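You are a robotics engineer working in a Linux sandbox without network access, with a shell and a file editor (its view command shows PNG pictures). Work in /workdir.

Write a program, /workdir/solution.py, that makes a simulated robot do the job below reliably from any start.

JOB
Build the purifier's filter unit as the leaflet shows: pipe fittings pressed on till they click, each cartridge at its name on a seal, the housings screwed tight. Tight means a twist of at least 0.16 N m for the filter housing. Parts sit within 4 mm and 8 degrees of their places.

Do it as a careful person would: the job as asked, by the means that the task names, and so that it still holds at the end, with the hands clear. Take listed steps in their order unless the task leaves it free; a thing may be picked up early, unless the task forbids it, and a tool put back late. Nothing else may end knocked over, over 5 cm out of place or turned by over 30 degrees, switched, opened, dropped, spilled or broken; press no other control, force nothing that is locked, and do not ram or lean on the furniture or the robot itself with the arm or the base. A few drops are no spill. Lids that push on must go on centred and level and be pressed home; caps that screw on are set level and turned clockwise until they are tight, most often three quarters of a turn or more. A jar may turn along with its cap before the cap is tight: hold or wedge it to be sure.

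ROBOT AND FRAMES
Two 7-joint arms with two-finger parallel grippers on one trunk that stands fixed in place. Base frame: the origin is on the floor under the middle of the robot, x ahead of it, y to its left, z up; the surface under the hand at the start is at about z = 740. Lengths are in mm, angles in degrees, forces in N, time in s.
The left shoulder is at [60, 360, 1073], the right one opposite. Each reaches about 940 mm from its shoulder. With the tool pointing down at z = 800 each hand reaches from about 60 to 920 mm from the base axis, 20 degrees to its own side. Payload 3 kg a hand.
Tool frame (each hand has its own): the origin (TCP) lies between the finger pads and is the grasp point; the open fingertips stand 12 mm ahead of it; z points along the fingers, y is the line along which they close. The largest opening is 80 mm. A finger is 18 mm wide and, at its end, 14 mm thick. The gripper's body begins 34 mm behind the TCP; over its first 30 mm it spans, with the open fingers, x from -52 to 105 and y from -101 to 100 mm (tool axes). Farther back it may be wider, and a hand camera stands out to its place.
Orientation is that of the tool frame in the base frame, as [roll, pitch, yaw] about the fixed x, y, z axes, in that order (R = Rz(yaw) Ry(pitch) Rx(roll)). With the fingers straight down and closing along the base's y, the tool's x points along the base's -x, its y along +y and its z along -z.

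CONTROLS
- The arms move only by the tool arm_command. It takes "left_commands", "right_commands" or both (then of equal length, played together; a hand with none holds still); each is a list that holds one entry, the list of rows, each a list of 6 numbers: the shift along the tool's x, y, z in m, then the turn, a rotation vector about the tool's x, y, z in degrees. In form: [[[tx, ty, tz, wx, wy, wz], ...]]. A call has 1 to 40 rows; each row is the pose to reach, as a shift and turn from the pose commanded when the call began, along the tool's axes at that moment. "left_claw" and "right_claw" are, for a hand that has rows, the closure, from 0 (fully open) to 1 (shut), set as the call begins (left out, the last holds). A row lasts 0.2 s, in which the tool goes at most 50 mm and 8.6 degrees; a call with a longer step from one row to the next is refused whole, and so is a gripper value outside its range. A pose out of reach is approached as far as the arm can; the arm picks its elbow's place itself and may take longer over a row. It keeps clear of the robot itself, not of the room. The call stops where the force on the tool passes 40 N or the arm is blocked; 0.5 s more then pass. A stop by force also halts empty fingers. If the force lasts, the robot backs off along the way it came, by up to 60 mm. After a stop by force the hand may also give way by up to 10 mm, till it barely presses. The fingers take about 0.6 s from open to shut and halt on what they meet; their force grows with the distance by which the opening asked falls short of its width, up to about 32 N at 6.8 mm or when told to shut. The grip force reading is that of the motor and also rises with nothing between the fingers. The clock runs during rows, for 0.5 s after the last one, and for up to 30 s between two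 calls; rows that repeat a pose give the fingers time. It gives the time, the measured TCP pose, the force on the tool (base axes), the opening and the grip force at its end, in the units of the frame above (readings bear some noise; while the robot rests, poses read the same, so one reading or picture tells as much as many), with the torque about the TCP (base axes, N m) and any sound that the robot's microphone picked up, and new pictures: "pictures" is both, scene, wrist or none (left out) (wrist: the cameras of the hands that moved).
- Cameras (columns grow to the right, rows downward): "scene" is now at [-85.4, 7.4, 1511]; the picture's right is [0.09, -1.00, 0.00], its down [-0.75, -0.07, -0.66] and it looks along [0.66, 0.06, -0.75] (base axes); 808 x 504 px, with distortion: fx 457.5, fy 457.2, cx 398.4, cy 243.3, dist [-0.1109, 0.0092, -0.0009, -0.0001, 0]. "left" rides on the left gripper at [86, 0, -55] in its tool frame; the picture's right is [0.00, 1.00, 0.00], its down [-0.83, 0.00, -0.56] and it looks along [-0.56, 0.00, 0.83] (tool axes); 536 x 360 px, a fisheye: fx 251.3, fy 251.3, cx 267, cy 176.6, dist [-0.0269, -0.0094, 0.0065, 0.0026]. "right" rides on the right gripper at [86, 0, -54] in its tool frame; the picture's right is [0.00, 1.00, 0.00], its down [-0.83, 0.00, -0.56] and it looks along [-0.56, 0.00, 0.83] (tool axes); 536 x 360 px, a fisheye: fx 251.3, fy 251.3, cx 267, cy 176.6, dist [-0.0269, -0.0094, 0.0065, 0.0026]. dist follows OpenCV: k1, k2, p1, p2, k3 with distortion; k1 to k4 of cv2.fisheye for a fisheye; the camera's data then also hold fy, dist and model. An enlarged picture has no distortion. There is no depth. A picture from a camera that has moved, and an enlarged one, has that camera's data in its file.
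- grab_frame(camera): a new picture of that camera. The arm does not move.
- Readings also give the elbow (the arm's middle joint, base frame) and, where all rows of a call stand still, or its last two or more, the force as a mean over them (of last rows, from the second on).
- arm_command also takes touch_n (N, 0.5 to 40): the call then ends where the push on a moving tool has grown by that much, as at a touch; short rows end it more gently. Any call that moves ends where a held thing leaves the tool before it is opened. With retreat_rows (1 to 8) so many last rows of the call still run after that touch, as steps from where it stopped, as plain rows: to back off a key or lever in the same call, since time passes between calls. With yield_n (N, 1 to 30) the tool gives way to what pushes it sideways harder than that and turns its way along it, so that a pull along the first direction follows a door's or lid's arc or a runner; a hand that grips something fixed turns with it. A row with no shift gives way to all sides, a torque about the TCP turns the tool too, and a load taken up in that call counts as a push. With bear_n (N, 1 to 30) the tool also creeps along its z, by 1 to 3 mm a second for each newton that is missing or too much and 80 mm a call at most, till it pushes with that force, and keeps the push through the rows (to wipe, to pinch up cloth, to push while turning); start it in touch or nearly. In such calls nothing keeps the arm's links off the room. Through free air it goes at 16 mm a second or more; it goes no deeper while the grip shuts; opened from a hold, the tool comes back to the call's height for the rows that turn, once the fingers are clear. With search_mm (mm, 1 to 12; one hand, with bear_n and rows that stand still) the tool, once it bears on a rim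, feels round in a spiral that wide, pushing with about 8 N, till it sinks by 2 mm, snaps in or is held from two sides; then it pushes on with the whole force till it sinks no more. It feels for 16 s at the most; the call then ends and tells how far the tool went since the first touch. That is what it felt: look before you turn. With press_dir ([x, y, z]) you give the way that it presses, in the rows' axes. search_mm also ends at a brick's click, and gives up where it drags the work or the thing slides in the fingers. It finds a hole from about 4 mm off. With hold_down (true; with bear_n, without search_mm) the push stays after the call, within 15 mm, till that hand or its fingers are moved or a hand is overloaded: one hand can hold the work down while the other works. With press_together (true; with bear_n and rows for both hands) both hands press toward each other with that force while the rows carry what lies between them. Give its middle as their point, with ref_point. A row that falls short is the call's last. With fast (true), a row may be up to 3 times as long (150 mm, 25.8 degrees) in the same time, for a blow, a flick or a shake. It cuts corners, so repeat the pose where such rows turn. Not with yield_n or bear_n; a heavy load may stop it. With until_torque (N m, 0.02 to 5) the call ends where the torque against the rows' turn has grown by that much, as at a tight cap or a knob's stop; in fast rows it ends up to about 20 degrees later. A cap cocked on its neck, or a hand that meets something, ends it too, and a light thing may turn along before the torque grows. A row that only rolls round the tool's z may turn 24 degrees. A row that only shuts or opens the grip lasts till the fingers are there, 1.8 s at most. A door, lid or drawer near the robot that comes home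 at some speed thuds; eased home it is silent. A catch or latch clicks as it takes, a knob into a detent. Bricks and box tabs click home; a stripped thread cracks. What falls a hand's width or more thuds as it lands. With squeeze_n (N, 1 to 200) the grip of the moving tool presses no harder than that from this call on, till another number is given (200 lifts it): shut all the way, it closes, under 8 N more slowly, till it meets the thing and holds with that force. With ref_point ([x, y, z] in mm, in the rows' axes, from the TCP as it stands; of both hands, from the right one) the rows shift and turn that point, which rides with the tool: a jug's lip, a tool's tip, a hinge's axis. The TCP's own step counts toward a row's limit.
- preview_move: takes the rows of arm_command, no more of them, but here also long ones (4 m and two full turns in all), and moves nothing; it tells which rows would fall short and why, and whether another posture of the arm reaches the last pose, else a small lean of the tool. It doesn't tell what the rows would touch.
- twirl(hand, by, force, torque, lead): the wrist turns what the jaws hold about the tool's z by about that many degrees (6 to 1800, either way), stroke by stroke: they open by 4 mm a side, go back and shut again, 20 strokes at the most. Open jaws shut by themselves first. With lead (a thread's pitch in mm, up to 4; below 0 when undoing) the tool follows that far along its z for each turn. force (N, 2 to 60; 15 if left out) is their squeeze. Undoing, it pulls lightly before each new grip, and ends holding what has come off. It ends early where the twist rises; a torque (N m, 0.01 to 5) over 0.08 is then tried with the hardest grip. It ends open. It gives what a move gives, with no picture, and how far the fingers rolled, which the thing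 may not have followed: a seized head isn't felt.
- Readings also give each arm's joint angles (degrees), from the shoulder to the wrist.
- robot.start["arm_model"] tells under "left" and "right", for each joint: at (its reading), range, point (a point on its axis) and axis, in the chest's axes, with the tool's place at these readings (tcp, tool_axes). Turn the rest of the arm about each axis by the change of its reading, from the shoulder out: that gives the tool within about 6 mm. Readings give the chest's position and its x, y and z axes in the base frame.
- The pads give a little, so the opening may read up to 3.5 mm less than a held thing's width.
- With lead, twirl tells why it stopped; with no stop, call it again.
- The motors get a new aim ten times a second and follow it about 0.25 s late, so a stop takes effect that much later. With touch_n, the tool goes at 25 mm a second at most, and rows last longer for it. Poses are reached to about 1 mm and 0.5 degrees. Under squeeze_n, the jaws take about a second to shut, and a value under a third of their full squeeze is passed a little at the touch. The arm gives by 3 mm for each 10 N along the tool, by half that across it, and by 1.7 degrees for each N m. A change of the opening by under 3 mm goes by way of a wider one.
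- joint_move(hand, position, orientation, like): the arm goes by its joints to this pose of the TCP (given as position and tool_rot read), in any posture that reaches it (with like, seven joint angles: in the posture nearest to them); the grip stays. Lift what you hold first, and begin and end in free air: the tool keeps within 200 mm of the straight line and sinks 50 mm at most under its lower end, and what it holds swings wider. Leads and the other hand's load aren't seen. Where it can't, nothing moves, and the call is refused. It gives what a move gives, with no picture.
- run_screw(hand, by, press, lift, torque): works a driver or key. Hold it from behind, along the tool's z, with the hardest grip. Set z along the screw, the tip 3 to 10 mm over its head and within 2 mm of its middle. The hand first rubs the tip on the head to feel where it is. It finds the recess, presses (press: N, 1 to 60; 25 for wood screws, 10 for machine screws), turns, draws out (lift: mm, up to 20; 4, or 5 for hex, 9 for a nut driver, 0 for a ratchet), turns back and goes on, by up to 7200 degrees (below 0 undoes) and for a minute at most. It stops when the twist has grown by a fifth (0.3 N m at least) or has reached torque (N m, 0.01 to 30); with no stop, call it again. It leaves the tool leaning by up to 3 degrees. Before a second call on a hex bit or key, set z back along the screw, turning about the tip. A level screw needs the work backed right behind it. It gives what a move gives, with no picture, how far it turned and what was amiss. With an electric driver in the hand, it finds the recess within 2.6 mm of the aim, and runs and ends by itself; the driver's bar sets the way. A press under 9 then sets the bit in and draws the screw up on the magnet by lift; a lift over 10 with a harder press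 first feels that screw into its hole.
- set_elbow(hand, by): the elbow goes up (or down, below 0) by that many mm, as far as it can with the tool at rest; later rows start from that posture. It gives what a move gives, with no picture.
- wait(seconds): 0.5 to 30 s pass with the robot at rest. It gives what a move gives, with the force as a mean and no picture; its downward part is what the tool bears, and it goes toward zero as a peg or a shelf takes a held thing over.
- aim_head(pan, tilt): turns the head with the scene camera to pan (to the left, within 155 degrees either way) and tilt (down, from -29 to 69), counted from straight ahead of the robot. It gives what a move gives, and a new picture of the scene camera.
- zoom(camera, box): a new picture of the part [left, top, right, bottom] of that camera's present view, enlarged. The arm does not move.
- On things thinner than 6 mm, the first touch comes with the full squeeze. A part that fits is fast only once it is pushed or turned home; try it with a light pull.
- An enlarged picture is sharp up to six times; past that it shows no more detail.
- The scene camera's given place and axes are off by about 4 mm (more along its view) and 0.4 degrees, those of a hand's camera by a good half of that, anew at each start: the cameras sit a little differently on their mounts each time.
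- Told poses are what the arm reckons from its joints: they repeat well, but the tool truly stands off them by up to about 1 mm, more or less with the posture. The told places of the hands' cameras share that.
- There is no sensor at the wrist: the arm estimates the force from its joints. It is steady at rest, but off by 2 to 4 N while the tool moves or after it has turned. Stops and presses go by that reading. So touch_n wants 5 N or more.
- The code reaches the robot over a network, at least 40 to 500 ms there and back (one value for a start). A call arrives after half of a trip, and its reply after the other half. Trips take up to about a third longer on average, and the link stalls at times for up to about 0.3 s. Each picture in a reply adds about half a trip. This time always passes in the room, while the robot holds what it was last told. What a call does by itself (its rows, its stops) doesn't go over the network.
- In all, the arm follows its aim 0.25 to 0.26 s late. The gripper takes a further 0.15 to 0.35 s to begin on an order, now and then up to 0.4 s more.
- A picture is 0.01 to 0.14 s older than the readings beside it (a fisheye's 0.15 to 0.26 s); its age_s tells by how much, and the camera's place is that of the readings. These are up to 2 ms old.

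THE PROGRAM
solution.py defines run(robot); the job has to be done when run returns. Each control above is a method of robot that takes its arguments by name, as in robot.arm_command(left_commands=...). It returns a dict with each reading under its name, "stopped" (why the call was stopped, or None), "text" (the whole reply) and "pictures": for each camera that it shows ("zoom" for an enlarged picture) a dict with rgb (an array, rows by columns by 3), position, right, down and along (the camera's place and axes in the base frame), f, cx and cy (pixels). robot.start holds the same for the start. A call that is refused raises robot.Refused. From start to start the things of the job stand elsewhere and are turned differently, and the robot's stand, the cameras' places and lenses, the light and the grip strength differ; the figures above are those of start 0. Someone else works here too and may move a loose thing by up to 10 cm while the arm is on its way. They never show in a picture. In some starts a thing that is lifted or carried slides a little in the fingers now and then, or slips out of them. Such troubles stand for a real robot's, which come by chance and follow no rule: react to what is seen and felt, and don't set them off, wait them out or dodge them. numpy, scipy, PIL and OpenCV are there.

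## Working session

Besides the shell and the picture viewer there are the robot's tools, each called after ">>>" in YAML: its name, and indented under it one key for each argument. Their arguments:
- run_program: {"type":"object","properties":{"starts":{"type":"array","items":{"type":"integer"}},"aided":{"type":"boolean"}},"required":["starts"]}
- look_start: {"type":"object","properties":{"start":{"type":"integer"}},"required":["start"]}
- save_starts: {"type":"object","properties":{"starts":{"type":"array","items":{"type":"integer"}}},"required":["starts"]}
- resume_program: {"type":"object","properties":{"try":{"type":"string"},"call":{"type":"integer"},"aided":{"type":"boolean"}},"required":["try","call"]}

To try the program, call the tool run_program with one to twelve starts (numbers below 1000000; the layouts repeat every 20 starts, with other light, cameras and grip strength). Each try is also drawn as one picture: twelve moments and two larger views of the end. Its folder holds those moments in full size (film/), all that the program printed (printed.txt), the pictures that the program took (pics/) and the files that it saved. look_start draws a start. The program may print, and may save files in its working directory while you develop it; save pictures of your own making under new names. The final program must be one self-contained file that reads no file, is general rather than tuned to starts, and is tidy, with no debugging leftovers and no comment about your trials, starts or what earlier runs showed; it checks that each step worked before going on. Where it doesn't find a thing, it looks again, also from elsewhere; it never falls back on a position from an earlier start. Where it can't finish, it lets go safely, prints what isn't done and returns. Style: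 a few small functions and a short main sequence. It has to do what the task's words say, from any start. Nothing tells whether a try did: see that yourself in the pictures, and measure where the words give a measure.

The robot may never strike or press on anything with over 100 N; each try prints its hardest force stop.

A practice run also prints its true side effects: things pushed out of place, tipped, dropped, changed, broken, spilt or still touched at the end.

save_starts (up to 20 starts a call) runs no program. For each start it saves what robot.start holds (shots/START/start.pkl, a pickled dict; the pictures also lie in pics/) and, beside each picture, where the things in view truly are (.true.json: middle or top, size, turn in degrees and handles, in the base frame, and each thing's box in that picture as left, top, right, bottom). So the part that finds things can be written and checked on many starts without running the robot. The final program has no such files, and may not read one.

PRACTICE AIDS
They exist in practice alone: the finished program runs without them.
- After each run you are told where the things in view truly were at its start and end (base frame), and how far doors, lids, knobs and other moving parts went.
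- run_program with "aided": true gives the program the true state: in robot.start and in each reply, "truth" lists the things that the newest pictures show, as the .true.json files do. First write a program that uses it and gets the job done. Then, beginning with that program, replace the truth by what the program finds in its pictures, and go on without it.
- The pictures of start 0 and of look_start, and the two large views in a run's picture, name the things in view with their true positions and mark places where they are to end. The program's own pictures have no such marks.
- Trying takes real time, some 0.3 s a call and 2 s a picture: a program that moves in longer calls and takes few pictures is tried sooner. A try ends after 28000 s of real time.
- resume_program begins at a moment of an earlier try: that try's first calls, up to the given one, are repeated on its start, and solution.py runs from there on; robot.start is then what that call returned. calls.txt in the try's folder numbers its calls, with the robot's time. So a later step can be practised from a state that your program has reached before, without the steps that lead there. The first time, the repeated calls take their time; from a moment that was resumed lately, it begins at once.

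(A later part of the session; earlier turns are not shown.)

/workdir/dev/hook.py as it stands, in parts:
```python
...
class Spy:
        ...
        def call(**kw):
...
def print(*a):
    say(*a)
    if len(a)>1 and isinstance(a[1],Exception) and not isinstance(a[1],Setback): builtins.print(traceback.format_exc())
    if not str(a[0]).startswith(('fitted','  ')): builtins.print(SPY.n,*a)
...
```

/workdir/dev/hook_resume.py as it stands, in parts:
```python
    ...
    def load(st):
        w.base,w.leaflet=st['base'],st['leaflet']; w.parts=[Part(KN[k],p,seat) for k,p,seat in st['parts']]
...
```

>>> run_program:
  starts: [202,205,206,209,210,211,212,213,214,215,216,218]
  aided: true

```text
start 202: the program ran to its end; ended at 1044 s after 656 calls; force stops 0; side effects: none; picture: runs/018_start202/film.png
truly, at the start (base frame, mm): filter base middle [706.0, 125.0, 774.0], turned -87.0 degrees; rubber seal middle [454.0, 280.0, 745.0], turned -110.0 degrees; sediment cartridge middle [559.0, 4.0, 776.0], turned 13.0 degrees; rubber seal middle [381.0, -19.0, 745.0], turned -63.0 degrees; carbon cartridge middle [560.0, 379.0, 776.0], turned 165.0 degrees; rubber seal middle [508.0, 436.0, 745.0], turned -11.0 degrees; membrane cartridge middle [546.0, 257.0, 776.0], turned -32.0 degrees; rubber seal middle [409.0, -76.0, 745.0], turned -146.0 degrees; mineral cartridge middle [507.0, -97.0, 776.0], turned 70.0 degrees; filter housing middle [666.0, 393.0, 800.0], turned -142.0 degrees; filter housing middle [701.0, -99.0, 800.0], turned -80.0 degrees; filter housing middle [758.0, 463.0, 800.0], turned 20.0 degrees; filter housing middle [847.0, -86.0, 800.0], turned 116.0 degrees; link pipe middle [474.0, 217.0, 757.0], turned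 140.0 degrees; link pipe middle [581.0, 151.0, 757.0], turned -80.0 degrees; link pipe middle [547.0, 67.0, 757.0], turned -111.0 degrees
truly, at the end (base frame, mm): filter base middle [702.0, 125.0, 774.0], turned -86.0 degrees; rubber seal middle [718.0, 237.0, 785.0], turned -153.0 degrees; sediment cartridge middle [718.0, 236.0, 826.0], turned 47.0 degrees; rubber seal middle [723.0, 163.0, 785.0], turned -29.0 degrees; carbon cartridge middle [723.0, 162.0, 826.0], turned 124.0 degrees; rubber seal middle [734.0, 16.0, 785.0], turned -173.0 degrees; membrane cartridge middle [728.0, 89.0, 826.0], turned -43.0 degrees; rubber seal middle [728.0, 89.0, 785.0], turned -67.0 degrees; mineral cartridge middle [733.0, 15.0, 826.0], turned 89.0 degrees; filter housing middle [718.0, 237.0, 828.0], turned 30.0 degrees; filter housing middle [723.0, 163.0, 828.0], turned 155.0 degrees; filter housing middle [728.0, 89.0, 828.0], turned 173.0 degrees; filter housing middle [733.0, 15.0, 828.0], turned -24.0 degrees; link pipe middle [665.0, 48.0, 785.0], turned 94.0 degrees; link pipe middle [655.0, 195.0, 785.0], turned -86.0 degrees; link pipe middle [660.0, 122.0, 785.0], turned -86.0 degrees

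start 205: the program ran to its end; ended at 1240 s after 683 calls; force stops 0; side effects: none; picture: runs/018_start205/film.png
truly, at the start (base frame, mm): filter base middle [725.0, 135.0, 774.0], turned -90.0 degrees; rubber seal middle [597.0, 300.0, 745.0], turned 76.0 degrees; sediment cartridge middle [599.0, -44.0, 776.0], turned 137.0 degrees; rubber seal middle [434.0, 7.0, 745.0], turned 66.0 degrees; carbon cartridge middle [593.0, 428.0, 776.0], turned 83.0 degrees; rubber seal middle [499.0, 379.0, 745.0], turned -66.0 degrees; membrane cartridge middle [585.0, 196.0, 776.0], turned -9.0 degrees; rubber seal middle [529.0, -94.0, 745.0], turned -7.0 degrees; mineral cartridge middle [625.0, -151.0, 776.0], turned -73.0 degrees; filter housing middle [754.0, 363.0, 800.0], turned 157.0 degrees; filter housing middle [724.0, -119.0, 800.0], turned 148.0 degrees; filter housing middle [853.0, 384.0, 800.0], turned 87.0 degrees; filter housing middle [822.0, -101.0, 800.0], turned 18.0 degrees; link pipe middle [480.0, 308.0, 757.0], turned -122.0 degrees; link pipe middle [495.0, 238.0, 757.0], turned -144.0 degrees; link pipe middle [482.0, 164.0, 757.0], turned -21.0 degrees
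truly, at the end (base frame, mm): filter base middle [723.0, 135.0, 774.0], turned -90.0 degrees; rubber seal middle [748.0, 246.0, 785.0], turned 60.0 degrees; sediment cartridge middle [748.0, 245.0, 826.0], turned 152.0 degrees; rubber seal middle [747.0, 98.0, 785.0], turned 96.0 degrees; carbon cartridge middle [747.0, 172.0, 826.0], turned 96.0 degrees; rubber seal middle [747.0, 172.0, 785.0], turned -82.0 degrees; membrane cartridge middle [747.0, 97.0, 826.0], turned -10.0 degrees; rubber seal middle [746.0, 24.0, 785.0], turned 97.0 degrees; mineral cartridge middle [746.0, 23.0, 826.0], turned -30.0 degrees; filter housing middle [748.0, 246.0, 828.0], turned -30.0 degrees; filter housing middle [747.0, 98.0, 828.0], turned -26.0 degrees; filter housing middle [748.0, 172.0, 828.0], turned 107.0 degrees; filter housing middle [747.0, 24.0, 828.0], turned -176.0 degrees; link pipe middle [682.0, 209.0, 785.0], turned -90.0 degrees; link pipe middle [681.0, 61.0, 785.0], turned -91.0 degrees; link pipe middle [681.0, 135.0, 785.0], turned 89.0 degrees
65 setback: the part does not go on
181 setback: stopped in row 1 (left hand): the held thing left the tool; the commanded pose is now the measured one
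500 setback: stopped in row 1 (left hand): the held thing left the tool; the commanded pose is now the measured one

start 206: the program ran to its end; ended at 1274 s after 765 calls; force stops 0; side effects: none; picture: runs/018_start206/film.png
truly, at the start (base frame, mm): filter base middle [689.0, 148.0, 774.0], turned -90.0 degrees; rubber seal middle [545.0, 248.0, 745.0], turned 160.0 degrees; sediment cartridge middle [507.0, -49.0, 776.0], turned -7.0 degrees; rubber seal middle [432.0, -49.0, 745.0], turned 164.0 degrees; carbon cartridge middle [500.0, 369.0, 776.0], turned 164.0 degrees; rubber seal middle [427.0, 385.0, 745.0], turned -124.0 degrees; membrane cartridge middle [581.0, 373.0, 776.0], turned -107.0 degrees; rubber seal middle [387.0, -121.0, 745.0], turned 116.0 degrees; mineral cartridge middle [577.0, -100.0, 776.0], turned 81.0 degrees; filter housing middle [657.0, 391.0, 800.0], turned -3.0 degrees; filter housing middle [665.0, -96.0, 800.0], turned -58.0 degrees; filter housing middle [881.0, 411.0, 800.0], turned 144.0 degrees; filter housing middle [757.0, -120.0, 800.0], turned 114.0 degrees; link pipe middle [439.0, 245.0, 757.0], turned 30.0 degrees; link pipe middle [448.0, 32.0, 757.0], turned -145.0 degrees; link pipe middle [548.0, 146.0, 757.0], turned -163.0 degrees
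truly, at the end (base frame, mm): filter base middle [690.0, 148.0, 774.0], turned -90.0 degrees; rubber seal middle [714.0, 258.0, 785.0], turned 115.0 degrees; sediment cartridge middle [714.0, 258.0, 826.0], turned -157.0 degrees; rubber seal middle [714.0, 184.0, 785.0], turned -75.0 degrees; carbon cartridge middle [714.0, 185.0, 826.0], turned 149.0 degrees; rubber seal middle [714.0, 110.0, 785.0], turned -35.0 degrees; membrane cartridge middle [714.0, 111.0, 826.0], turned -122.0 degrees; rubber seal middle [714.0, 37.0, 785.0], turned 11.0 degrees; mineral cartridge middle [714.0, 37.0, 826.0], turned 82.0 degrees; filter housing middle [714.0, 259.0, 828.0], turned 172.0 degrees; filter housing middle [714.0, 185.0, 828.0], turned -170.0 degrees; filter housing middle [714.0, 111.0, 828.0], turned -85.0 degrees; filter housing middle [714.0, 37.0, 828.0], turned -40.0 degrees; link pipe middle [648.0, 148.0, 785.0], turned 90.0 degrees; link pipe middle [648.0, 74.0, 785.0], turned -90.0 degrees; link pipe middle [648.0, 222.0, 785.0], turned 89.0 degrees
146 setback: things stand otherwise than planned
153 setback: things stand otherwise than planned
160 setback: things stand otherwise than planned
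415 setback: the arm fell short

start 209: the program ran to its end; ended at 1221 s after 680 calls; force stops 0; side effects: none; picture: runs/018_start209/film.png
truly, at the start (base frame, mm): filter base middle [725.0, 47.0, 774.0], turned -90.0 degrees; rubber seal middle [453.0, 240.0, 745.0], turned 21.0 degrees; sediment cartridge middle [606.0, -42.0, 776.0], turned -164.0 degrees; rubber seal middle [478.0, -188.0, 745.0], turned 49.0 degrees; carbon cartridge middle [592.0, 296.0, 776.0], turned -60.0 degrees; rubber seal middle [383.0, 199.0, 745.0], turned 36.0 degrees; membrane cartridge middle [600.0, 37.0, 776.0], turned 118.0 degrees; rubber seal middle [566.0, -242.0, 745.0], turned 17.0 degrees; mineral cartridge middle [638.0, -223.0, 776.0], turned -114.0 degrees; filter housing middle [721.0, 309.0, 800.0], turned -85.0 degrees; filter housing middle [751.0, -163.0, 800.0], turned 53.0 degrees; filter housing middle [830.0, 289.0, 800.0], turned -69.0 degrees; filter housing middle [751.0, -261.0, 800.0], turned -87.0 degrees; link pipe middle [565.0, 106.0, 757.0], turned -173.0 degrees; link pipe middle [463.0, -5.0, 757.0], turned -82.0 degrees; link pipe middle [538.0, -39.0, 757.0], turned 97.0 degrees
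truly, at the end (base frame, mm): filter base middle [712.0, 48.0, 774.0], turned -88.0 degrees; rubber seal middle [732.0, 160.0, 785.0], turned 22.0 degrees; sediment cartridge middle [732.0, 160.0, 826.0], turned -133.0 degrees; rubber seal middle [735.0, 86.0, 785.0], turned 82.0 degrees; carbon cartridge middle [734.0, 87.0, 826.0], turned -88.0 degrees; rubber seal middle [737.0, 13.0, 785.0], turned 23.0 degrees; membrane cartridge middle [737.0, 12.0, 826.0], turned 120.0 degrees; rubber seal middle [740.0, -61.0, 785.0], turned 4.0 degrees; mineral cartridge middle [740.0, -61.0, 826.0], turned -82.0 degrees; filter housing middle [732.0, 160.0, 828.0], turned 93.0 degrees; filter housing middle [737.0, 12.0, 828.0], turned -105.0 degrees; filter housing middle [735.0, 86.0, 828.0], turned 94.0 degrees; filter housing middle [740.0, -62.0, 828.0], turned 101.0 degrees; link pipe middle [670.0, 47.0, 785.0], turned -88.0 degrees; link pipe middle [668.0, 121.0, 785.0], turned -88.0 degrees; link pipe middle [672.0, -27.0, 785.0], turned 92.0 degrees

start 210: the program ran to its end; ended at 1104 s after 664 calls; force stops 0; side effects: none; picture: runs/018_start210/film.png
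truly, at the start (base frame, mm): filter base middle [715.0, 107.0, 774.0], turned -106.0 degrees; rubber seal middle [396.0, 212.0, 745.0], turned 26.0 degrees; sediment cartridge middle [548.0, -2.0, 776.0], turned -40.0 degrees; rubber seal middle [351.0, 121.0, 745.0], turned -172.0 degrees; carbon cartridge middle [598.0, 402.0, 776.0], turned 150.0 degrees; rubber seal middle [439.0, 436.0, 745.0], turned 100.0 degrees; membrane cartridge middle [533.0, 307.0, 776.0], turned 7.0 degrees; rubber seal middle [493.0, -99.0, 745.0], turned 34.0 degrees; mineral cartridge middle [556.0, -160.0, 776.0], turned 108.0 degrees; filter housing middle [690.0, 340.0, 800.0], turned -93.0 degrees; filter housing middle [674.0, -117.0, 800.0], turned 73.0 degrees; filter housing middle [856.0, 412.0, 800.0], turned 25.0 degrees; filter housing middle [798.0, -155.0, 800.0], turned -54.0 degrees; link pipe middle [534.0, 225.0, 757.0], turned 100.0 degrees; link pipe middle [500.0, 123.0, 757.0], turned -45.0 degrees; link pipe middle [484.0, 220.0, 757.0], turned 58.0 degrees
truly, at the end (base frame, mm): filter base middle [714.0, 107.0, 774.0], turned -108.0 degrees; rubber seal middle [770.0, 205.0, 785.0], turned 39.0 degrees; sediment cartridge middle [770.0, 205.0, 826.0], turned -28.0 degrees; rubber seal middle [748.0, 135.0, 785.0], turned -145.0 degrees; carbon cartridge middle [748.0, 135.0, 826.0], turned 132.0 degrees; rubber seal middle [726.0, 64.0, 785.0], turned -38.0 degrees; membrane cartridge middle [726.0, 65.0, 826.0], turned 3.0 degrees; rubber seal middle [703.0, -6.0, 785.0], turned 17.0 degrees; mineral cartridge middle [703.0, -6.0, 826.0], turned 119.0 degrees; filter housing middle [770.0, 205.0, 828.0], turned 73.0 degrees; filter housing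 middle [748.0, 135.0, 828.0], turned -67.0 degrees; filter housing middle [725.0, 64.0, 828.0], turned 131.0 degrees; filter housing middle [703.0, -6.0, 828.0], turned 148.0 degrees; link pipe middle [651.0, 49.0, 785.0], turned 73.0 degrees; link pipe middle [696.0, 190.0, 785.0], turned -108.0 degrees; link pipe middle [674.0, 120.0, 785.0], turned -107.0 degrees

start 211: the program ran to its end; ended at 1316 s after 785 calls; force stops 0; side effects: none; picture: runs/018_start211/film.png
truly, at the start (base frame, mm): filter base middle [743.0, 30.0, 774.0], turned -78.0 degrees; rubber seal middle [552.0, 68.0, 745.0], turned -51.0 degrees; sediment cartridge middle [623.0, -175.0, 776.0], turned 7.0 degrees; rubber seal middle [502.0, -145.0, 745.0], turned -20.0 degrees; carbon cartridge middle [623.0, 353.0, 776.0], turned -18.0 degrees; rubber seal middle [477.0, 203.0, 745.0], turned -15.0 degrees; membrane cartridge middle [584.0, 159.0, 776.0], turned 73.0 degrees; rubber seal middle [456.0, -256.0, 745.0], turned -146.0 degrees; mineral cartridge middle [591.0, -263.0, 776.0], turned -56.0 degrees; filter housing middle [743.0, 262.0, 800.0], turned 115.0 degrees; filter housing middle [725.0, -202.0, 800.0], turned 57.0 degrees; filter housing middle [827.0, 244.0, 800.0], turned -97.0 degrees; filter housing middle [818.0, -237.0, 800.0], turned 3.0 degrees; link pipe middle [579.0, 220.0, 757.0], turned -13.0 degrees; link pipe middle [478.0, 29.0, 757.0], turned -31.0 degrees; link pipe middle [601.0, -48.0, 757.0], turned -31.0 degrees
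truly, at the end (base frame, mm): filter base middle [702.0, 30.0, 774.0], turned -72.0 degrees; rubber seal middle [759.0, -69.0, 785.0], turned -34.0 degrees; sediment cartridge middle [692.0, 142.0, 826.0], turned 40.0 degrees; rubber seal middle [714.0, 72.0, 785.0], turned 59.0 degrees; carbon cartridge middle [714.0, 73.0, 826.0], turned -16.0 degrees; rubber seal middle [692.0, 142.0, 785.0], turned -12.0 degrees; membrane cartridge middle [737.0, 2.0, 826.0], turned 92.0 degrees; rubber seal middle [737.0, 2.0, 785.0], turned -114.0 degrees; mineral cartridge middle [759.0, -69.0, 826.0], turned 43.0 degrees; filter housing middle [692.0, 143.0, 828.0], turned -53.0 degrees; filter housing middle [714.0, 72.0, 828.0], turned -51.0 degrees; filter housing middle [759.0, -69.0, 828.0], turned 48.0 degrees; filter housing middle [737.0, 1.0, 828.0], turned -146.0 degrees; link pipe middle [662.0, 17.0, 785.0], turned -74.0 degrees; link pipe middle [685.0, -54.0, 785.0], turned 108.0 degrees; link pipe middle [640.0, 87.0, 785.0], turned -72.0 degrees
139 setback: the orange elbow is not where it was
454 setback: stopped in row 12 (right hand): the held thing left the tool; the commanded pose is now the measured one
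657 setback: the arm fell short
754 setback: the arm fell short

start 212: the program ran to its end; ended at 1279 s after 706 calls; force stops 0; side effects: none; picture: runs/018_start212/film.png
truly, at the start (base frame, mm): filter base middle [684.0, -6.0, 774.0], turned -87.0 degrees; rubber seal middle [560.0, 89.0, 745.0], turned -59.0 degrees; sediment cartridge middle [679.0, -291.0, 776.0], turned -178.0 degrees; rubber seal middle [406.0, -197.0, 745.0], turned -135.0 degrees; carbon cartridge middle [625.0, 299.0, 776.0], turned 178.0 degrees; rubber seal middle [492.0, 144.0, 745.0], turned -50.0 degrees; membrane cartridge middle [477.0, 31.0, 776.0], turned -49.0 degrees; rubber seal middle [480.0, -190.0, 745.0], turned 92.0 degrees; mineral cartridge middle [560.0, -207.0, 776.0], turned -8.0 degrees; filter housing middle [591.0, 227.0, 800.0], turned -66.0 degrees; filter housing middle [754.0, -223.0, 800.0], turned 160.0 degrees; filter housing middle [746.0, 238.0, 800.0], turned -167.0 degrees; filter housing middle [845.0, -289.0, 800.0], turned -175.0 degrees; link pipe middle [530.0, 23.0, 757.0], turned 85.0 degrees; link pipe middle [524.0, -101.0, 757.0], turned 54.0 degrees; link pipe middle [390.0, -28.0, 757.0], turned -59.0 degrees
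truly, at the end (base frame, mm): filter base middle [684.0, -7.0, 774.0], turned -87.0 degrees; rubber seal middle [713.0, -116.0, 785.0], turned 3.0 degrees; sediment cartridge middle [703.0, 105.0, 826.0], turned -160.0 degrees; rubber seal middle [706.0, 31.0, 785.0], turned -88.0 degrees; carbon cartridge middle [706.0, 31.0, 826.0], turned -178.0 degrees; rubber seal middle [703.0, 105.0, 785.0], turned -31.0 degrees; membrane cartridge middle [710.0, -42.0, 826.0], turned -46.0 degrees; rubber seal middle [710.0, -43.0, 785.0], turned 170.0 degrees; mineral cartridge middle [713.0, -117.0, 826.0], turned -6.0 degrees; filter housing middle [703.0, 105.0, 828.0], turned 108.0 degrees; filter housing middle [710.0, -43.0, 828.0], turned 8.0 degrees; filter housing middle [706.0, 31.0, 828.0], turned 10.0 degrees; filter housing middle [713.0, -117.0, 828.0], turned 30.0 degrees; link pipe middle [642.0, -9.0, 785.0], turned 92.0 degrees; link pipe middle [639.0, 65.0, 785.0], turned 93.0 degrees; link pipe middle [645.0, -83.0, 785.0], turned -88.0 degrees

start 213: the program ran to its end; ended at 1083 s after 663 calls; force stops 1, the hardest at 40 N; side effects: none; picture: runs/018_start213/film.png
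truly, at the start (base frame, mm): filter base middle [712.0, -2.0, 774.0], turned -87.0 degrees; rubber seal middle [553.0, 78.0, 745.0], turned 0.0 degrees; sediment cartridge middle [575.0, -288.0, 776.0], turned -28.0 degrees; rubber seal middle [407.0, -171.0, 745.0], turned -46.0 degrees; carbon cartridge middle [599.0, 308.0, 776.0], turned 102.0 degrees; rubber seal middle [481.0, 265.0, 745.0], turned -108.0 degrees; membrane cartridge middle [536.0, 151.0, 776.0], turned 55.0 degrees; rubber seal middle [448.0, -336.0, 745.0], turned -88.0 degrees; mineral cartridge middle [643.0, -290.0, 776.0], turned -1.0 degrees; filter housing middle [677.0, 255.0, 800.0], turned -106.0 degrees; filter housing middle [690.0, -209.0, 800.0], turned -77.0 degrees; filter housing middle [757.0, 283.0, 800.0], turned -105.0 degrees; filter housing middle [779.0, -262.0, 800.0], turned 174.0 degrees; link pipe middle [594.0, 45.0, 757.0], turned -88.0 degrees; link pipe middle [536.0, -4.0, 757.0], turned -170.0 degrees; link pipe middle [515.0, -98.0, 757.0], turned 90.0 degrees
truly, at the end (base frame, mm): filter base middle [712.0, -2.0, 774.0], turned -87.0 degrees; rubber seal middle [742.0, -112.0, 785.0], turned 94.0 degrees; sediment cartridge middle [730.0, 110.0, 826.0], turned 19.0 degrees; rubber seal middle [730.0, 110.0, 785.0], turned -13.0 degrees; carbon cartridge middle [734.0, 36.0, 826.0], turned 62.0 degrees; rubber seal middle [734.0, 36.0, 785.0], turned -60.0 degrees; membrane cartridge middle [738.0, -38.0, 826.0], turned 42.0 degrees; rubber seal middle [738.0, -37.0, 785.0], turned -41.0 degrees; mineral cartridge middle [742.0, -111.0, 826.0], turned 2.0 degrees; filter housing middle [730.0, 110.0, 828.0], turned 69.0 degrees; filter housing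 middle [742.0, -111.0, 828.0], turned 113.0 degrees; filter housing middle [734.0, 36.0, 828.0], turned 57.0 degrees; filter housing middle [738.0, -37.0, 828.0], turned 10.0 degrees; link pipe middle [674.0, -78.0, 785.0], turned -87.0 degrees; link pipe middle [666.0, 70.0, 785.0], turned -87.0 degrees; link pipe middle [670.0, -4.0, 785.0], turned 93.0 degrees

start 214: the program ran to its end; ended at 1243 s after 715 calls; force stops 0; side effects: none; picture: runs/018_start214/film.png
truly, at the start (base frame, mm): filter base middle [683.0, 138.0, 774.0], turned -94.0 degrees; rubber seal middle [501.0, 197.0, 745.0], turned -1.0 degrees; sediment cartridge middle [576.0, -82.0, 776.0], turned 15.0 degrees; rubber seal middle [557.0, -148.0, 745.0], turned -22.0 degrees; carbon cartridge middle [552.0, 450.0, 776.0], turned 49.0 degrees; rubber seal middle [452.0, 325.0, 745.0], turned -80.0 degrees; membrane cartridge middle [547.0, 357.0, 776.0], turned 101.0 degrees; rubber seal middle [424.0, -154.0, 745.0], turned -42.0 degrees; mineral cartridge middle [637.0, -174.0, 776.0], turned -165.0 degrees; filter housing middle [637.0, 356.0, 800.0], turned -91.0 degrees; filter housing middle [680.0, -90.0, 800.0], turned -90.0 degrees; filter housing middle [727.0, 374.0, 800.0], turned -96.0 degrees; filter housing middle [771.0, -163.0, 800.0], turned -90.0 degrees; link pipe middle [563.0, 192.0, 757.0], turned 121.0 degrees; link pipe middle [533.0, 87.0, 757.0], turned 64.0 degrees; link pipe middle [368.0, 124.0, 757.0], turned -112.0 degrees
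truly, at the end (base frame, mm): filter base middle [683.0, 139.0, 774.0], turned -96.0 degrees; rubber seal middle [719.0, 247.0, 785.0], turned 8.0 degrees; sediment cartridge middle [719.0, 246.0, 826.0], turned 53.0 degrees; rubber seal middle [695.0, 27.0, 785.0], turned 33.0 degrees; carbon cartridge middle [711.0, 174.0, 826.0], turned 42.0 degrees; rubber seal middle [711.0, 173.0, 785.0], turned -146.0 degrees; membrane cartridge middle [703.0, 100.0, 826.0], turned 80.0 degrees; rubber seal middle [702.0, 100.0, 785.0], turned -93.0 degrees; mineral cartridge middle [695.0, 27.0, 826.0], turned -155.0 degrees; filter housing middle [719.0, 247.0, 828.0], turned 83.0 degrees; filter housing middle [703.0, 100.0, 828.0], turned 111.0 degrees; filter housing middle [711.0, 173.0, 828.0], turned 82.0 degrees; filter housing middle [695.0, 26.0, 828.0], turned 122.0 degrees; link pipe middle [649.0, 217.0, 785.0], turned 84.0 degrees; link pipe middle [641.0, 144.0, 785.0], turned 84.0 degrees; link pipe middle [633.0, 70.0, 785.0], turned -96.0 degrees
206 setback: things stand otherwise than planned
518 setback: the arm fell short

start 215: the program ran to its end; ended at 1159 s after 628 calls; force stops 0; side effects: none; picture: runs/018_start215/film.png
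truly, at the start (base frame, mm): filter base middle [745.0, 42.0, 774.0], turned -98.0 degrees; rubber seal middle [455.0, 261.0, 745.0], turned 172.0 degrees; sediment cartridge middle [600.0, -141.0, 776.0], turned 180.0 degrees; rubber seal middle [569.0, -14.0, 745.0], turned -22.0 degrees; carbon cartridge middle [562.0, 262.0, 776.0], turned -79.0 degrees; rubber seal middle [629.0, 354.0, 745.0], turned 31.0 degrees; membrane cartridge middle [605.0, 84.0, 776.0], turned 136.0 degrees; rubber seal middle [392.0, -157.0, 745.0], turned -173.0 degrees; mineral cartridge middle [603.0, -205.0, 776.0], turned 170.0 degrees; filter housing middle [741.0, 304.0, 800.0], turned -80.0 degrees; filter housing middle [760.0, -223.0, 800.0], turned -114.0 degrees; filter housing middle [863.0, 316.0, 800.0], turned 5.0 degrees; filter housing middle [862.0, -244.0, 800.0], turned -105.0 degrees; link pipe middle [458.0, 103.0, 757.0], turned 161.0 degrees; link pipe middle [489.0, 11.0, 757.0], turned -178.0 degrees; link pipe middle [461.0, -92.0, 757.0], turned -77.0 degrees
truly, at the end (base frame, mm): filter base middle [713.0, 41.0, 774.0], turned -95.0 degrees; rubber seal middle [747.0, 149.0, 785.0], turned 137.0 degrees; sediment cartridge middle [747.0, 149.0, 826.0], turned -156.0 degrees; rubber seal middle [734.0, 2.0, 785.0], turned -87.0 degrees; carbon cartridge middle [740.0, 76.0, 826.0], turned -83.0 degrees; rubber seal middle [728.0, -71.0, 785.0], turned -19.0 degrees; membrane cartridge middle [734.0, 3.0, 826.0], turned 131.0 degrees; rubber seal middle [741.0, 76.0, 785.0], turned -133.0 degrees; mineral cartridge middle [727.0, -71.0, 826.0], turned 180.0 degrees; filter housing middle [747.0, 150.0, 828.0], turned 88.0 degrees; filter housing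 middle [734.0, 2.0, 828.0], turned 76.0 degrees; filter housing middle [740.0, 76.0, 828.0], turned 156.0 degrees; filter housing middle [728.0, -72.0, 828.0], turned 125.0 degrees; link pipe middle [678.0, 119.0, 785.0], turned 85.0 degrees; link pipe middle [665.0, -29.0, 785.0], turned -95.0 degrees; link pipe middle [671.0, 45.0, 785.0], turned -95.0 degrees

start 216: the program ran to its end; ended at 1242 s after 657 calls; force stops 0; side effects: none; picture: runs/018_start216/film.png
truly, at the start (base frame, mm): filter base middle [704.0, 77.0, 774.0], turned -88.0 degrees; rubber seal middle [544.0, 138.0, 745.0], turned 124.0 degrees; sediment cartridge middle [597.0, -35.0, 776.0], turned -98.0 degrees; rubber seal middle [537.0, -50.0, 745.0], turned -170.0 degrees; carbon cartridge middle [593.0, 320.0, 776.0], turned -61.0 degrees; rubber seal middle [350.0, 217.0, 745.0], turned -18.0 degrees; membrane cartridge middle [533.0, 213.0, 776.0], turned -132.0 degrees; rubber seal middle [426.0, -136.0, 745.0], turned -9.0 degrees; mineral cartridge middle [598.0, -170.0, 776.0], turned -60.0 degrees; filter housing middle [707.0, 287.0, 800.0], turned -5.0 degrees; filter housing middle [691.0, -183.0, 800.0], turned 17.0 degrees; filter housing middle [800.0, 343.0, 800.0], turned 71.0 degrees; filter housing middle [826.0, -178.0, 800.0], turned -107.0 degrees; link pipe middle [433.0, 127.0, 757.0], turned -160.0 degrees; link pipe middle [516.0, 10.0, 757.0], turned 23.0 degrees; link pipe middle [380.0, 16.0, 757.0], turned 163.0 degrees
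truly, at the end (base frame, mm): filter base middle [703.0, 75.0, 774.0], turned -89.0 degrees; rubber seal middle [727.0, 111.0, 785.0], turned -176.0 degrees; sediment cartridge middle [727.0, 186.0, 826.0], turned -82.0 degrees; rubber seal middle [728.0, -35.0, 785.0], turned 131.0 degrees; carbon cartridge middle [726.0, 112.0, 826.0], turned -75.0 degrees; rubber seal middle [728.0, 38.0, 785.0], turned -50.0 degrees; membrane cartridge middle [728.0, 38.0, 826.0], turned -147.0 degrees; rubber seal middle [727.0, 186.0, 785.0], turned 51.0 degrees; mineral cartridge middle [729.0, -35.0, 826.0], turned -44.0 degrees; filter housing middle [726.0, 186.0, 828.0], turned 165.0 degrees; filter housing middle [729.0, -36.0, 828.0], turned -138.0 degrees; filter housing middle [727.0, 112.0, 828.0], turned -113.0 degrees; filter housing middle [728.0, 38.0, 828.0], turned 110.0 degrees; link pipe middle [660.0, 148.0, 785.0], turned 91.0 degrees; link pipe middle [662.0, 0.0, 785.0], turned 90.0 degrees; link pipe middle [661.0, 74.0, 785.0], turned 90.0 degrees

start 218: the program ran to its end; ended at 1374 s after 746 calls; force stops 0; side effects: none; picture: runs/018_start218/film.png
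truly, at the start (base frame, mm): filter base middle [738.0, 96.0, 774.0], turned 91.0 degrees; rubber seal middle [529.0, 229.0, 745.0], turned -176.0 degrees; sediment cartridge middle [644.0, -106.0, 776.0], turned -84.0 degrees; rubber seal middle [534.0, -14.0, 745.0], turned 7.0 degrees; carbon cartridge middle [698.0, 425.0, 776.0], turned -162.0 degrees; rubber seal middle [545.0, 359.0, 745.0], turned 133.0 degrees; membrane cartridge middle [620.0, 229.0, 776.0], turned -64.0 degrees; rubber seal middle [598.0, -200.0, 745.0], turned -65.0 degrees; mineral cartridge middle [800.0, -183.0, 776.0], turned 99.0 degrees; filter housing middle [674.0, 318.0, 800.0], turned 151.0 degrees; filter housing middle [713.0, -134.0, 800.0], turned -69.0 degrees; filter housing middle [799.0, 380.0, 800.0], turned 30.0 degrees; filter housing middle [926.0, -171.0, 800.0], turned -87.0 degrees; link pipe middle [495.0, 160.0, 757.0], turned 7.0 degrees; link pipe middle [568.0, 141.0, 757.0], turned 24.0 degrees; link pipe middle [522.0, 56.0, 757.0], turned 14.0 degrees
truly, at the end (base frame, mm): filter base middle [739.0, 96.0, 774.0], turned 91.0 degrees; rubber seal middle [715.0, 58.0, 785.0], turned 110.0 degrees; sediment cartridge middle [716.0, -16.0, 826.0], turned -144.0 degrees; rubber seal middle [716.0, -15.0, 785.0], turned -22.0 degrees; carbon cartridge middle [715.0, 58.0, 826.0], turned -161.0 degrees; rubber seal middle [715.0, 132.0, 785.0], turned 119.0 degrees; membrane cartridge middle [715.0, 132.0, 826.0], turned -49.0 degrees; rubber seal middle [714.0, 206.0, 785.0], turned -5.0 degrees; mineral cartridge middle [714.0, 206.0, 826.0], turned 129.0 degrees; filter housing middle [715.0, 59.0, 828.0], turned -44.0 degrees; filter housing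 middle [716.0, -15.0, 828.0], turned 139.0 degrees; filter housing middle [714.0, 133.0, 828.0], turned -152.0 degrees; filter housing middle [714.0, 207.0, 828.0], turned -171.0 degrees; link pipe middle [780.0, 170.0, 785.0], turned -89.0 degrees; link pipe middle [781.0, 22.0, 785.0], turned 91.0 degrees; link pipe middle [781.0, 96.0, 785.0], turned 91.0 degrees
384 setback: stopped in row 7 (right hand): the held thing left the tool; the commanded pose is now the measured one
408 setback: stopped in row 8 (right hand): the held thing left the tool; the commanded pose is now the measured one
618 setback: the housing is not all the way down
```

```bash
cd /workdir; w(){ echo "== $1 $2"; awk -F'[][ ]' -v a=$2 -v b=$3 '$2>=a && $2<=b' runs/018_start$1/dev.txt | cut -c1-215; }; w 205 52 100; w 205 168 200; w 205 488 515; for s in runs/018*; do echo $s snaps $(grep -c "call.*snap" $s/dev.txt) pops $(grep -c pop $s/dev.txt) $(grep end\; $s/dev.txt); done
```

```text
== 205 52
[55 137s]   gripped gap 11.5 ('err', array([ 1.5, -0.3]))
[58 143s]   load [ 0.86  0.17 28.3 ] tilt 0.4 sup 0.93 ('err', array([ 0.8, -0.8,  1.2]), 'true tilt', 0)
[61 146s]   load [ 0.73  0.26 28.86] tilt 0.2 sup 0.63 ('err', array([ 0.4, -0.3,  4.7]), 'true tilt', 0)
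[62 147s]   lined up [683.11 132.57 796.58] ('base err', array([ 0.4, -1.5, -0.3]), np.float64(0.1))
[63 148s]   call {'touch_n': 6} [683.2, 133.0, 809.7] [-0.8, 0.5, 0.3] 11.5 stopped in row 3 (left hand): the force on the tool changed by as much as w []
[64 150s]   call {'bear_n': 20} [683.2, 133.0, 802.1] [-10.0, 9.3, 20.7] 11.5  ['heard: snap']
[65 156s]   call {'bear_n': 20, 'search_mm': 4} [683.0, 133.1, 801.8] [-1.4, 0.1, 0.5] 11.5 stopped in row 6 (left hand): it sank and bears again, or is held from two  []
[65 156s] setback: the part does not go on
[66 162s]   call {} [400.0, -139.8, 790.7] [0.5, 2.0, -0.5] 11.5  ['heard: pop']
[67 162s]   load [ 0.97  0.3  31.62] tilt 0.2 sup 0.87 ('err', array([-0. , -0.5,  2.1]), 'true tilt', 0)
[70 164s]   load [ 0.82  0.08 31.75] tilt 0.4 sup 0.94 ('err', array([ 0.2, -0.2,  0.9]), 'true tilt', 0)
[71 166s]   lined up [ 400.7  -140.2   771.89] ('base err', array([ 0.4, -1.5, -0.3]), np.float64(0.1))
[72 167s]   call {'touch_n': 5} [400.9, -139.8, 773.1] [0.1, 2.0, 1.3] 11.5 stopped in row 3 (left hand): the force on the tool changed by as much as w []
[82 184s] PICK link pipe left [ 398. -143.] -> [682. 134. 769.] grip 30/12 cost 50 tilt -0 yaw -179->-90
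[91 206s]   gripped gap 11.5 ('err', array([-1.7, -0.9]))
[95 213s]   load [ 1.17  0.13 28.19] tilt 0.1 sup 0.91 ('err', array([-0. , -0.4,  1.9]), 'true tilt', 0)
[98 216s]   load [ 1.01  0.22 28.27] tilt 0.0 sup 0.91 ('err', array([ 0.5, -1.2,  1.1]), 'true tilt', 0)
[99 218s]   lined up [682.64 132.39 796.2 ] ('base err', array([-0.1, -1.6, -0.1]), np.float64(0.0))
[100 219s]   call {'touch_n': 6} [682.4, 132.9, 798.3] [1.9, -1.1, -3.0] 11.5 stopped in row 5 (left hand): the force on the tool changed by as much as w ['heard: snap']
== 205 168
[170 336s] PICK carbon cartridge left [589. 428.] -> [ 400. -140.  740.] grip 63/36 cost 20 tilt 0 yaw -60->-90
[178 352s]   gripped gap 35.3 ('err', array([ 1.3, -2. ]))
[181 360s]   call {} [399.0, -139.0, 824.6] [2.0, 0.8, -0.4] 0.0 stopped in row 1 (left hand): the held thing left the tool; the commanded p []
[181 360s] setback: stopped in row 1 (left hand): the held thing left the tool; the commanded pose is now the measured one
[187 371s] PICK blue elbow left [651. 467.] -> [682.   2. 769.] grip 32/13 cost 90 tilt 15 yaw -97->0
[195 392s]   gripped gap 12.3 None
[198 398s]   load [ 8.02 -0.13 30.19] tilt 0.6 sup 0.97 None
== 205 488
[488 880s]    seat housing [-0.1  0.1 -0.3] 0.76
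[488 880s] fitted: housing
[490 880s] PICK housing left [852. 382.] -> [748. 171. 768.] grip 120/33 cost 28 tilt 15 yaw -15->-60
[498 893s]   gripped gap 32.8 ('err', array([ 0.7, -0.9]))
[500 895s]   call {} [853.4, 382.8, 879.3] [2.5, -3.1, -1.1] 0.0 stopped in row 1 (left hand): the held thing left the tool; the commanded p []
[500 895s] setback: stopped in row 1 (left hand): the held thing left the tool; the commanded pose is now the measured one
[506 905s] PICK housing left [854. 385.] -> [746. 171. 768.] grip 120/33 cost 34 tilt 15 yaw 30->-135
[515 923s]   gripped gap 32.8 ('err', array([ 1.3, -0.1]))
runs/018_start202 snaps 6 pops 0 [656 1044s] end; real 1632 cpu 44
runs/018_start205 snaps 7 pops 1 [683 1240s] end; real 1928 cpu 65
runs/018_start206 snaps 6 pops 0 [765 1274s] end; real 1938 cpu 62
runs/018_start209 snaps 6 pops 0 [680 1221s] end; real 1754 cpu 46
runs/018_start210 snaps 6 pops 0 [664 1104s] end; real 1717 cpu 45
runs/018_start211 snaps 6 pops 0 [785 1316s] end; real 2000 cpu 64
runs/018_start212 snaps 6 pops 0 [706 1279s] end; real 1901 cpu 53
runs/018_start213 snaps 6 pops 0 [663 1082s] end; real 1684 cpu 54
runs/018_start214 snaps 6 pops 0 [715 1242s] end; real 1924 cpu 55
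runs/018_start215 snaps 6 pops 0 [628 1159s] end; real 1704 cpu 44
runs/018_start216 snaps 6 pops 0 [657 1242s] end; real 1878 cpu 44
runs/018_start218 snaps 6 pops 0 [746 1374s] end; real 2068 cpu 65
```

```bash
cd /workdir && w(){ echo "== $1 $2"; awk -F'[][ ]' -v a=$2 -v b=$3 '$2>=a && $2<=b' runs/018_start$1/dev.txt | cut -c1-200; }; w 206 140 175; w 206 405 430; w 211 130 150; w 211 645 670; w 214 505 530; w 218 590 645
```

```text
== 206 140
[143 252s] PICK orange elbow left [516. 198.] -> [648. 280. 768.] grip 33/13 cost 68 tilt 30 yaw -134->0
[146 259s] setback: things stand otherwise than planned
[150 266s] PICK orange elbow left [513. 196.] -> [648. 279. 769.] grip 33/13 cost 81 tilt 30 yaw -136->0
[153 276s] setback: things stand otherwise than planned
[157 284s] PICK orange elbow left [513. 196.] -> [648. 279. 769.] grip 33/13 cost 126 tilt 30 yaw -137->0
[160 294s] setback: things stand otherwise than planned
[165 301s] PICK sediment cartridge right [419. 251.] -> [320. 190. 740.] grip 63/36 cost 22 tilt -0 yaw -135->60
[175 323s]   gripped gap 35.5 ('err', array([-0.2,  0.7]))
== 206 405
[412 704s]   gripped gap 26.5 ('err', array([-1.4,  0.5]))
[415 711s] setback: the arm fell short
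[417 714s]   load [ 2.96  0.04 14.96] tilt 0.2 sup 0.99 ('err', array([-1.2,  2. , -0.4]), 'true tilt', 0)
[420 718s]   load [ 3.46  0.08 14.49] tilt 0.2 sup 1.00 ('err', array([-1.3,  1.2,  0. ]), 'true tilt', 0)
[421 719s]   lined up [500.09   9.56 754.89] ('base err', array([ 0.2, -1.6, -0.9]), np.float64(-0.0))
[422 721s]   call {'touch_n': 5} [500.3, 9.2, 755.0] [1.1, 0.6, -0.3] 26.5 stopped in row 4 (right hand): the force on the tool changed by as much as  []
== 211 130
[131 234s] fitted: link pipe
[134 237s] PICK orange elbow right [487. -93.] -> [621. 143. 768.] grip 30/13 cost 33 tilt -0 yaw -221->-162
[139 246s]   FORGET orange elbow [483. -90. 756.]
[139 246s] setback: the orange elbow is not where it was
[146 262s] PICK orange elbow left [ 535. -120.] -> [623. 143. 767.] grip 32/13 cost 71 tilt -15 yaw -36->18
== 211 645
[657 1094s] setback: the arm fell short
== 214 505
[518 884s] setback: the arm fell short
== 218 590
[591 1079s]   gripped gap 32.8 ('err', array([0.4, 0.7]))
[594 1084s]   load [ -1.53  -0.21 119.91] tilt 0.9 sup 0.77 ('err', array([ 0.7, -0.4, -0.3]), 'true tilt', 0)
[597 1090s]   load [ -1.65  -0.03 120.17] tilt 0.5 sup 0.74 ('err', array([ 0.9, -0.9, -0.9]), 'true tilt', 1)
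[598 1092s]   lined up [713.26 132.59 887.84] ('base err', array([ 1.4, -0.9, -0.3]), np.float64(-0.1))
[599 1094s]   call {'touch_n': 6} [713.0, 133.0, 895.1] [-0.5, -0.8, -0.3] 32.8 stopped in row 4 (left hand): the force on the tool changed by as much as w []
[600 1095s]   pushed [-0.16  0.41  7.26] 
[611 1113s]   call {'bear_n': 6, 'until_torque': 0.3} [712.6, 133.5, 893.0] [-1.8, -0.6, 0.6] 32.8 stopped in row 10 (left hand): the torque grew by the amount asked; the com []
[615 1119s]   call {'bear_n': 6, 'until_torque': 0.3} [713.0, 131.5, 893.1] [-0.4, 1.1, -1.8] 32.8 stopped in row 3 (left hand): the torque grew by the amount asked; the comm []
[618 1122s]    seat housing [-0.2 -0.1  5.5] 0.79
[618 1122s] setback: the housing is not all the way down
[631 1150s]   call {'bear_n': 6, 'until_torque': 0.3} [713.1, 132.9, 892.6] [1.2, 0.4, 1.2] 33.0 stopped in row 10 (left hand): the torque grew by the amount asked; the com []
[635 1158s]   call {'bear_n': 6, 'until_torque': 0.3} [712.0, 132.4, 892.1] [-0.5, 1.3, -0.1] 33.0 stopped in row 9 (left hand): the torque grew by the amount asked; the comm []
[640 1170s]   call {'bear_n': 6, 'until_torque': 0.3} [713.6, 131.2, 891.4] [-3.9, 0.9, 0.9] 33.0 stopped in row 11 (left hand): the torque grew by the amount asked; the com []
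[644 1179s]   call {'bear_n': 6, 'until_torque': 0.3} [713.0, 132.5, 889.8] [-1.7, -0.9, 0.4] 33.0 stopped in row 9 (left hand): the torque grew by the amount asked; the comm []
```

```bash
cd /workdir && export OMP_NUM_THREADS=1; cat > dev/t33.py <<'E'
import pickle,sys,re
def show(run,a,b):
    L=pickle.load(open(f'/workdir/runs/{run}/log.pkl','rb')); print('==',run)
    for n,name,kw,r,st in L:
        if a<=n<=b and name!='zoom':
            h='left' if 'left_commands' in kw or kw.get('hand')=='left' else 'right'
            rows=kw.get(h+'_commands',[[]])[0]
            if name=='preview_move': print(n,name,r['text'][:100]); continue
            extra=[l for l in r['text'].split('\n') if not re.match(r'(t|left_\w+|right_\w+|left_joint angles|right_joint angles|chest \w+|head pan, tilt|truth):',l)]
            print(n,name[:3],h[0],len(rows),rows and [round(x*1000) for x in rows[-1][:3]]+[round(x) for x in rows[-1][3:]],r[h+'_position'],r[h+'_tool_rot'],'J',[round(j) for j in r[h+'_joint angles']],'Mz',r[h+'_moment'][2],' '.join(extra)[:int(sys.argv[4]) if len(sys.argv)>4 else 200])
show(sys.argv[1],int(sys.argv[2]),int(sys.argv[3]))
E
python3 dev/t33.py 018_start206 413 416 300; python3 dev/t33.py 018_start211 654 660 300;  python3 dev/t33.py 018_start211 751 757 300; python3 dev/t33.py 018_start214 514 520 300
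```

```text
== 018_start206
413 arm r 4 [-5, 0, -19, 0, 0, 0] [385.4, -120.8, 775.4] [179.8, 15.1, -45.0] J [147, -36, -128, 148, -44, 22, -77] Mz 0.03 right joints allow a turn about the tool's z of: [220.0, -150.0]
414 arm r 18 [99, -342, -99, 12, 0, 43] [712.0, 32.8, 843.9] [180.0, 15.2, -90.3] J [164, -98, -88, 73, -90, 78, -34] Mz -0.1 left_mean force: [1.21, 0.48, -2.47] right_mean force: [-1.28, -0.59, 0.26] right joints allow a turn about the tool's z of: [0.0, 0.0]
415 arm r 2 [-3, -1, 0, 0, 0, 0] [712.0, 32.8, 843.9] [180.0, 15.2, -90.3] J [164, -98, -88, 73, -90, 77, -34] Mz -0.15 right hand out of reach, approached as far as the arm can: row 1 (row 1: joint 1, 2 at its end (1 is at the shoulder); short by 5.0 mm and 1.0 degrees) right joints allow a turn about the tool's z of: [150.0, -170.0]
416 arm r 13 [33, 212, 30, 0, 0, 0] [499.9, 9.9, 805.8] [179.8, 15.2, -90.1] J [144, -80, -106, 120, -87, 57, -8] Mz 0.03 right joints allow a turn about the tool's z of: [140.0, -200.0]
== 018_start211
654 arm r 19 [0, 0, 0, 0, 0, 280] [736.5, 1.9, 892.5] [-179.9, 0.1, 113.0] J [45, 56, -27, 64, 25, 66, 85] Mz -0.35 right joints allow a turn about the tool's z of: [40.0, -320.0]
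655 arm r 1 [0, 0, 0, 0, 0, 0] [736.4, 1.9, 892.4] [-179.9, 0.1, 112.9] J [45, 56, -27, 64, 25, 66, 85] Mz -0.35 left_mean force: [0.84, -2.12, 0.21] right_mean force: [2.79, -3.66, -10.86] right joints allow a turn about the tool's z of: [40.0, -320.0]
656 arm r 2 [0, 0, -1, 0, 0, 0] [736.3, 2.1, 887.6] [-180.0, 0.0, 112.9] J [45, 56, -27, 64, 25, 65, 85] Mz -0.37 right joints allow a turn about the tool's z of: [40.0, -320.0]
657 arm r 2 [0, 0, -5, 0, 0, 0] [736.1, 2.0, 890.7] [-179.9, 0.1, 112.9] J [45, 56, -27, 64, 24, 65, 85] Mz -0.35 right joints allow a turn about the tool's z of: [40.0, -320.0]
658 arm r 1 [0, 0, 0, 0, 0, 0] [736.1, 2.1, 890.6] [-179.9, 0.1, 113.4] J [45, 56, -27, 64, 24, 65, 84] Mz -0.36 left_mean force: [0.42, -2.24, 0.94] right_mean force: [2.69, -4.98, -9.76] right joints allow a turn about the tool's z of: [40.0, -320.0]
659 arm r 3 [0, 0, -28, 0, 0, 0] [735.8, 2.6, 918.5] [-179.9, 0.1, 113.4] J [45, 54, -28, 64, 24, 68, 85] Mz -0.28 right joints allow a turn about the tool's z of: [40.0, -310.0]
660 arm r 24 [-345, -539, -119, 0, 0, -59] [375.6, -527.1, 1037.6] [179.7, 0.0, 171.9] J [23, -47, -48, 153, -35, 67, 9] Mz -0.18 right joints allow a turn about the tool's z of: [190.0, -240.0]
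== 018_start211
751 arm r 19 [0, 0, 0, 0, 0, 280] [758.6, -68.2, 889.9] [-179.8, 0.0, 107.4] J [33, 51, -15, 69, 14, 62, 89] Mz -0.43 right joints allow a turn about the tool's z of: [40.0, -320.0]
752 arm r 1 [0, 0, 0, 0, 0, 0] [759.4, -68.3, 890.0] [-179.8, 0.0, 107.1] J [33, 51, -15, 69, 14, 62, 89] Mz -0.37 left_mean force: [1.86, -2.45, -0.31] right_mean force: [3.97, -2.81, -9.22] right joints allow a turn about the tool's z of: [40.0, -320.0]
753 arm r 2 [0, -1, 0, 0, 0, 0] [758.3, -68.7, 885.1] [-179.9, 0.0, 107.6] J [33, 51, -15, 70, 14, 61, 89] Mz -0.49 right joints allow a turn about the tool's z of: [40.0, -320.0]
754 arm r 2 [0, 0, -5, 0, 0, 0] [758.1, -68.9, 888.3] [179.6, 0.1, 107.1] J [33, 50, -15, 70, 13, 60, 89] Mz -0.43 right joints allow a turn about the tool's z of: [40.0, -320.0]
755 arm r 1 [0, 0, 0, 0, 0, 0] [758.1, -68.9, 888.3] [179.6, 0.1, 107.1] J [33, 50, -15, 70, 13, 60, 89] Mz -0.44 left_mean force: [1.43, -2.44, -0.19] right_mean force: [5.77, -2.27, -9.67] right joints allow a turn about the tool's z of: [40.0, -320.0]
756 arm r 4 [0, 0, -30, 0, 0, 0] [758.4, -69.3, 919.3] [179.6, 0.1, 107.1] J [33, 48, -16, 70, 13, 63, 90] Mz -0.36 right joints allow a turn about the tool's z of: [30.0, -320.0]
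757 arm r 24 [-350, -518, -128, 0, 0, -67] [367.8, -556.9, 1043.6] [179.7, -0.2, 174.0] J [8, -39, -38, 152, -26, 63, -6] Mz -0.2 right joints allow a turn about the tool's z of: [200.0, -240.0]
== 018_start214
514 arm l 1 [0, 0, 0, 0, 0, 0] [715.3, 245.8, 885.1] [180.0, -0.1, -94.7] J [24, 34, -16, 100, 12, 48, 88] Mz 0.44 left_mean force: [4.27, -5.24, 3.96] right_mean force: [-3.14, 3.4, 5.24] left joints allow a turn about the tool's z of: [330.0, -50.0]
515 arm l 19 [0, 0, 0, 0, 0, 280] [717.2, 246.3, 882.2] [-179.9, -0.5, -14.5] J [-20, 39, 35, 99, -28, 50, -168] Mz 0.16 left joints allow a turn about the tool's z of: [50.0, -330.0]
516 arm l 1 [0, 0, 0, 0, 0, 0] [717.2, 246.4, 882.2] [179.9, -0.1, -15.1] J [-20, 39, 35, 99, -28, 51, -169] Mz -0.2 left_mean force: [-3.22, 3.98, -4.02] right_mean force: [-5.18, 3.55, 4.68] left joints allow a turn about the tool's z of: [50.0, -330.0]
517 arm l 2 [-1, 1, -4, 0, 0, 0] [716.0, 245.2, 882.3] [-179.7, -0.3, -14.9] J [-20, 39, 35, 99, -28, 50, -168] Mz -0.19 left joints allow a turn about the tool's z of: [50.0, -330.0]
518 arm l 2 [0, 0, -4, 0, 0, 0] [714.2, 245.3, 883.0] [-179.9, 0.2, -15.0] J [-20, 39, 35, 99, -28, 51, -168] Mz -0.25 left joints allow a turn about the tool's z of: [50.0, -330.0]
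519 arm l 1 [0, 0, 0, 0, 0, 0] [714.2, 245.4, 883.1] [-179.9, 0.2, -14.9] J [-20, 39, 35, 99, -28, 51, -168] Mz -0.25 left_mean force: [-2.61, 3.26, -4.91] right_mean force: [-4.45, 3.55, 5.57] left joints allow a turn about the tool's z of: [50.0, -330.0]
520 arm l 4 [0, 0, -34, 0, 0, 0] [713.4, 244.7, 916.6] [-179.9, 0.2, -14.9] J [-21, 36, 36, 99, -26, 54, -170] Mz -0.27 left joints allow a turn about the tool's z of: [50.0, -330.0]
```

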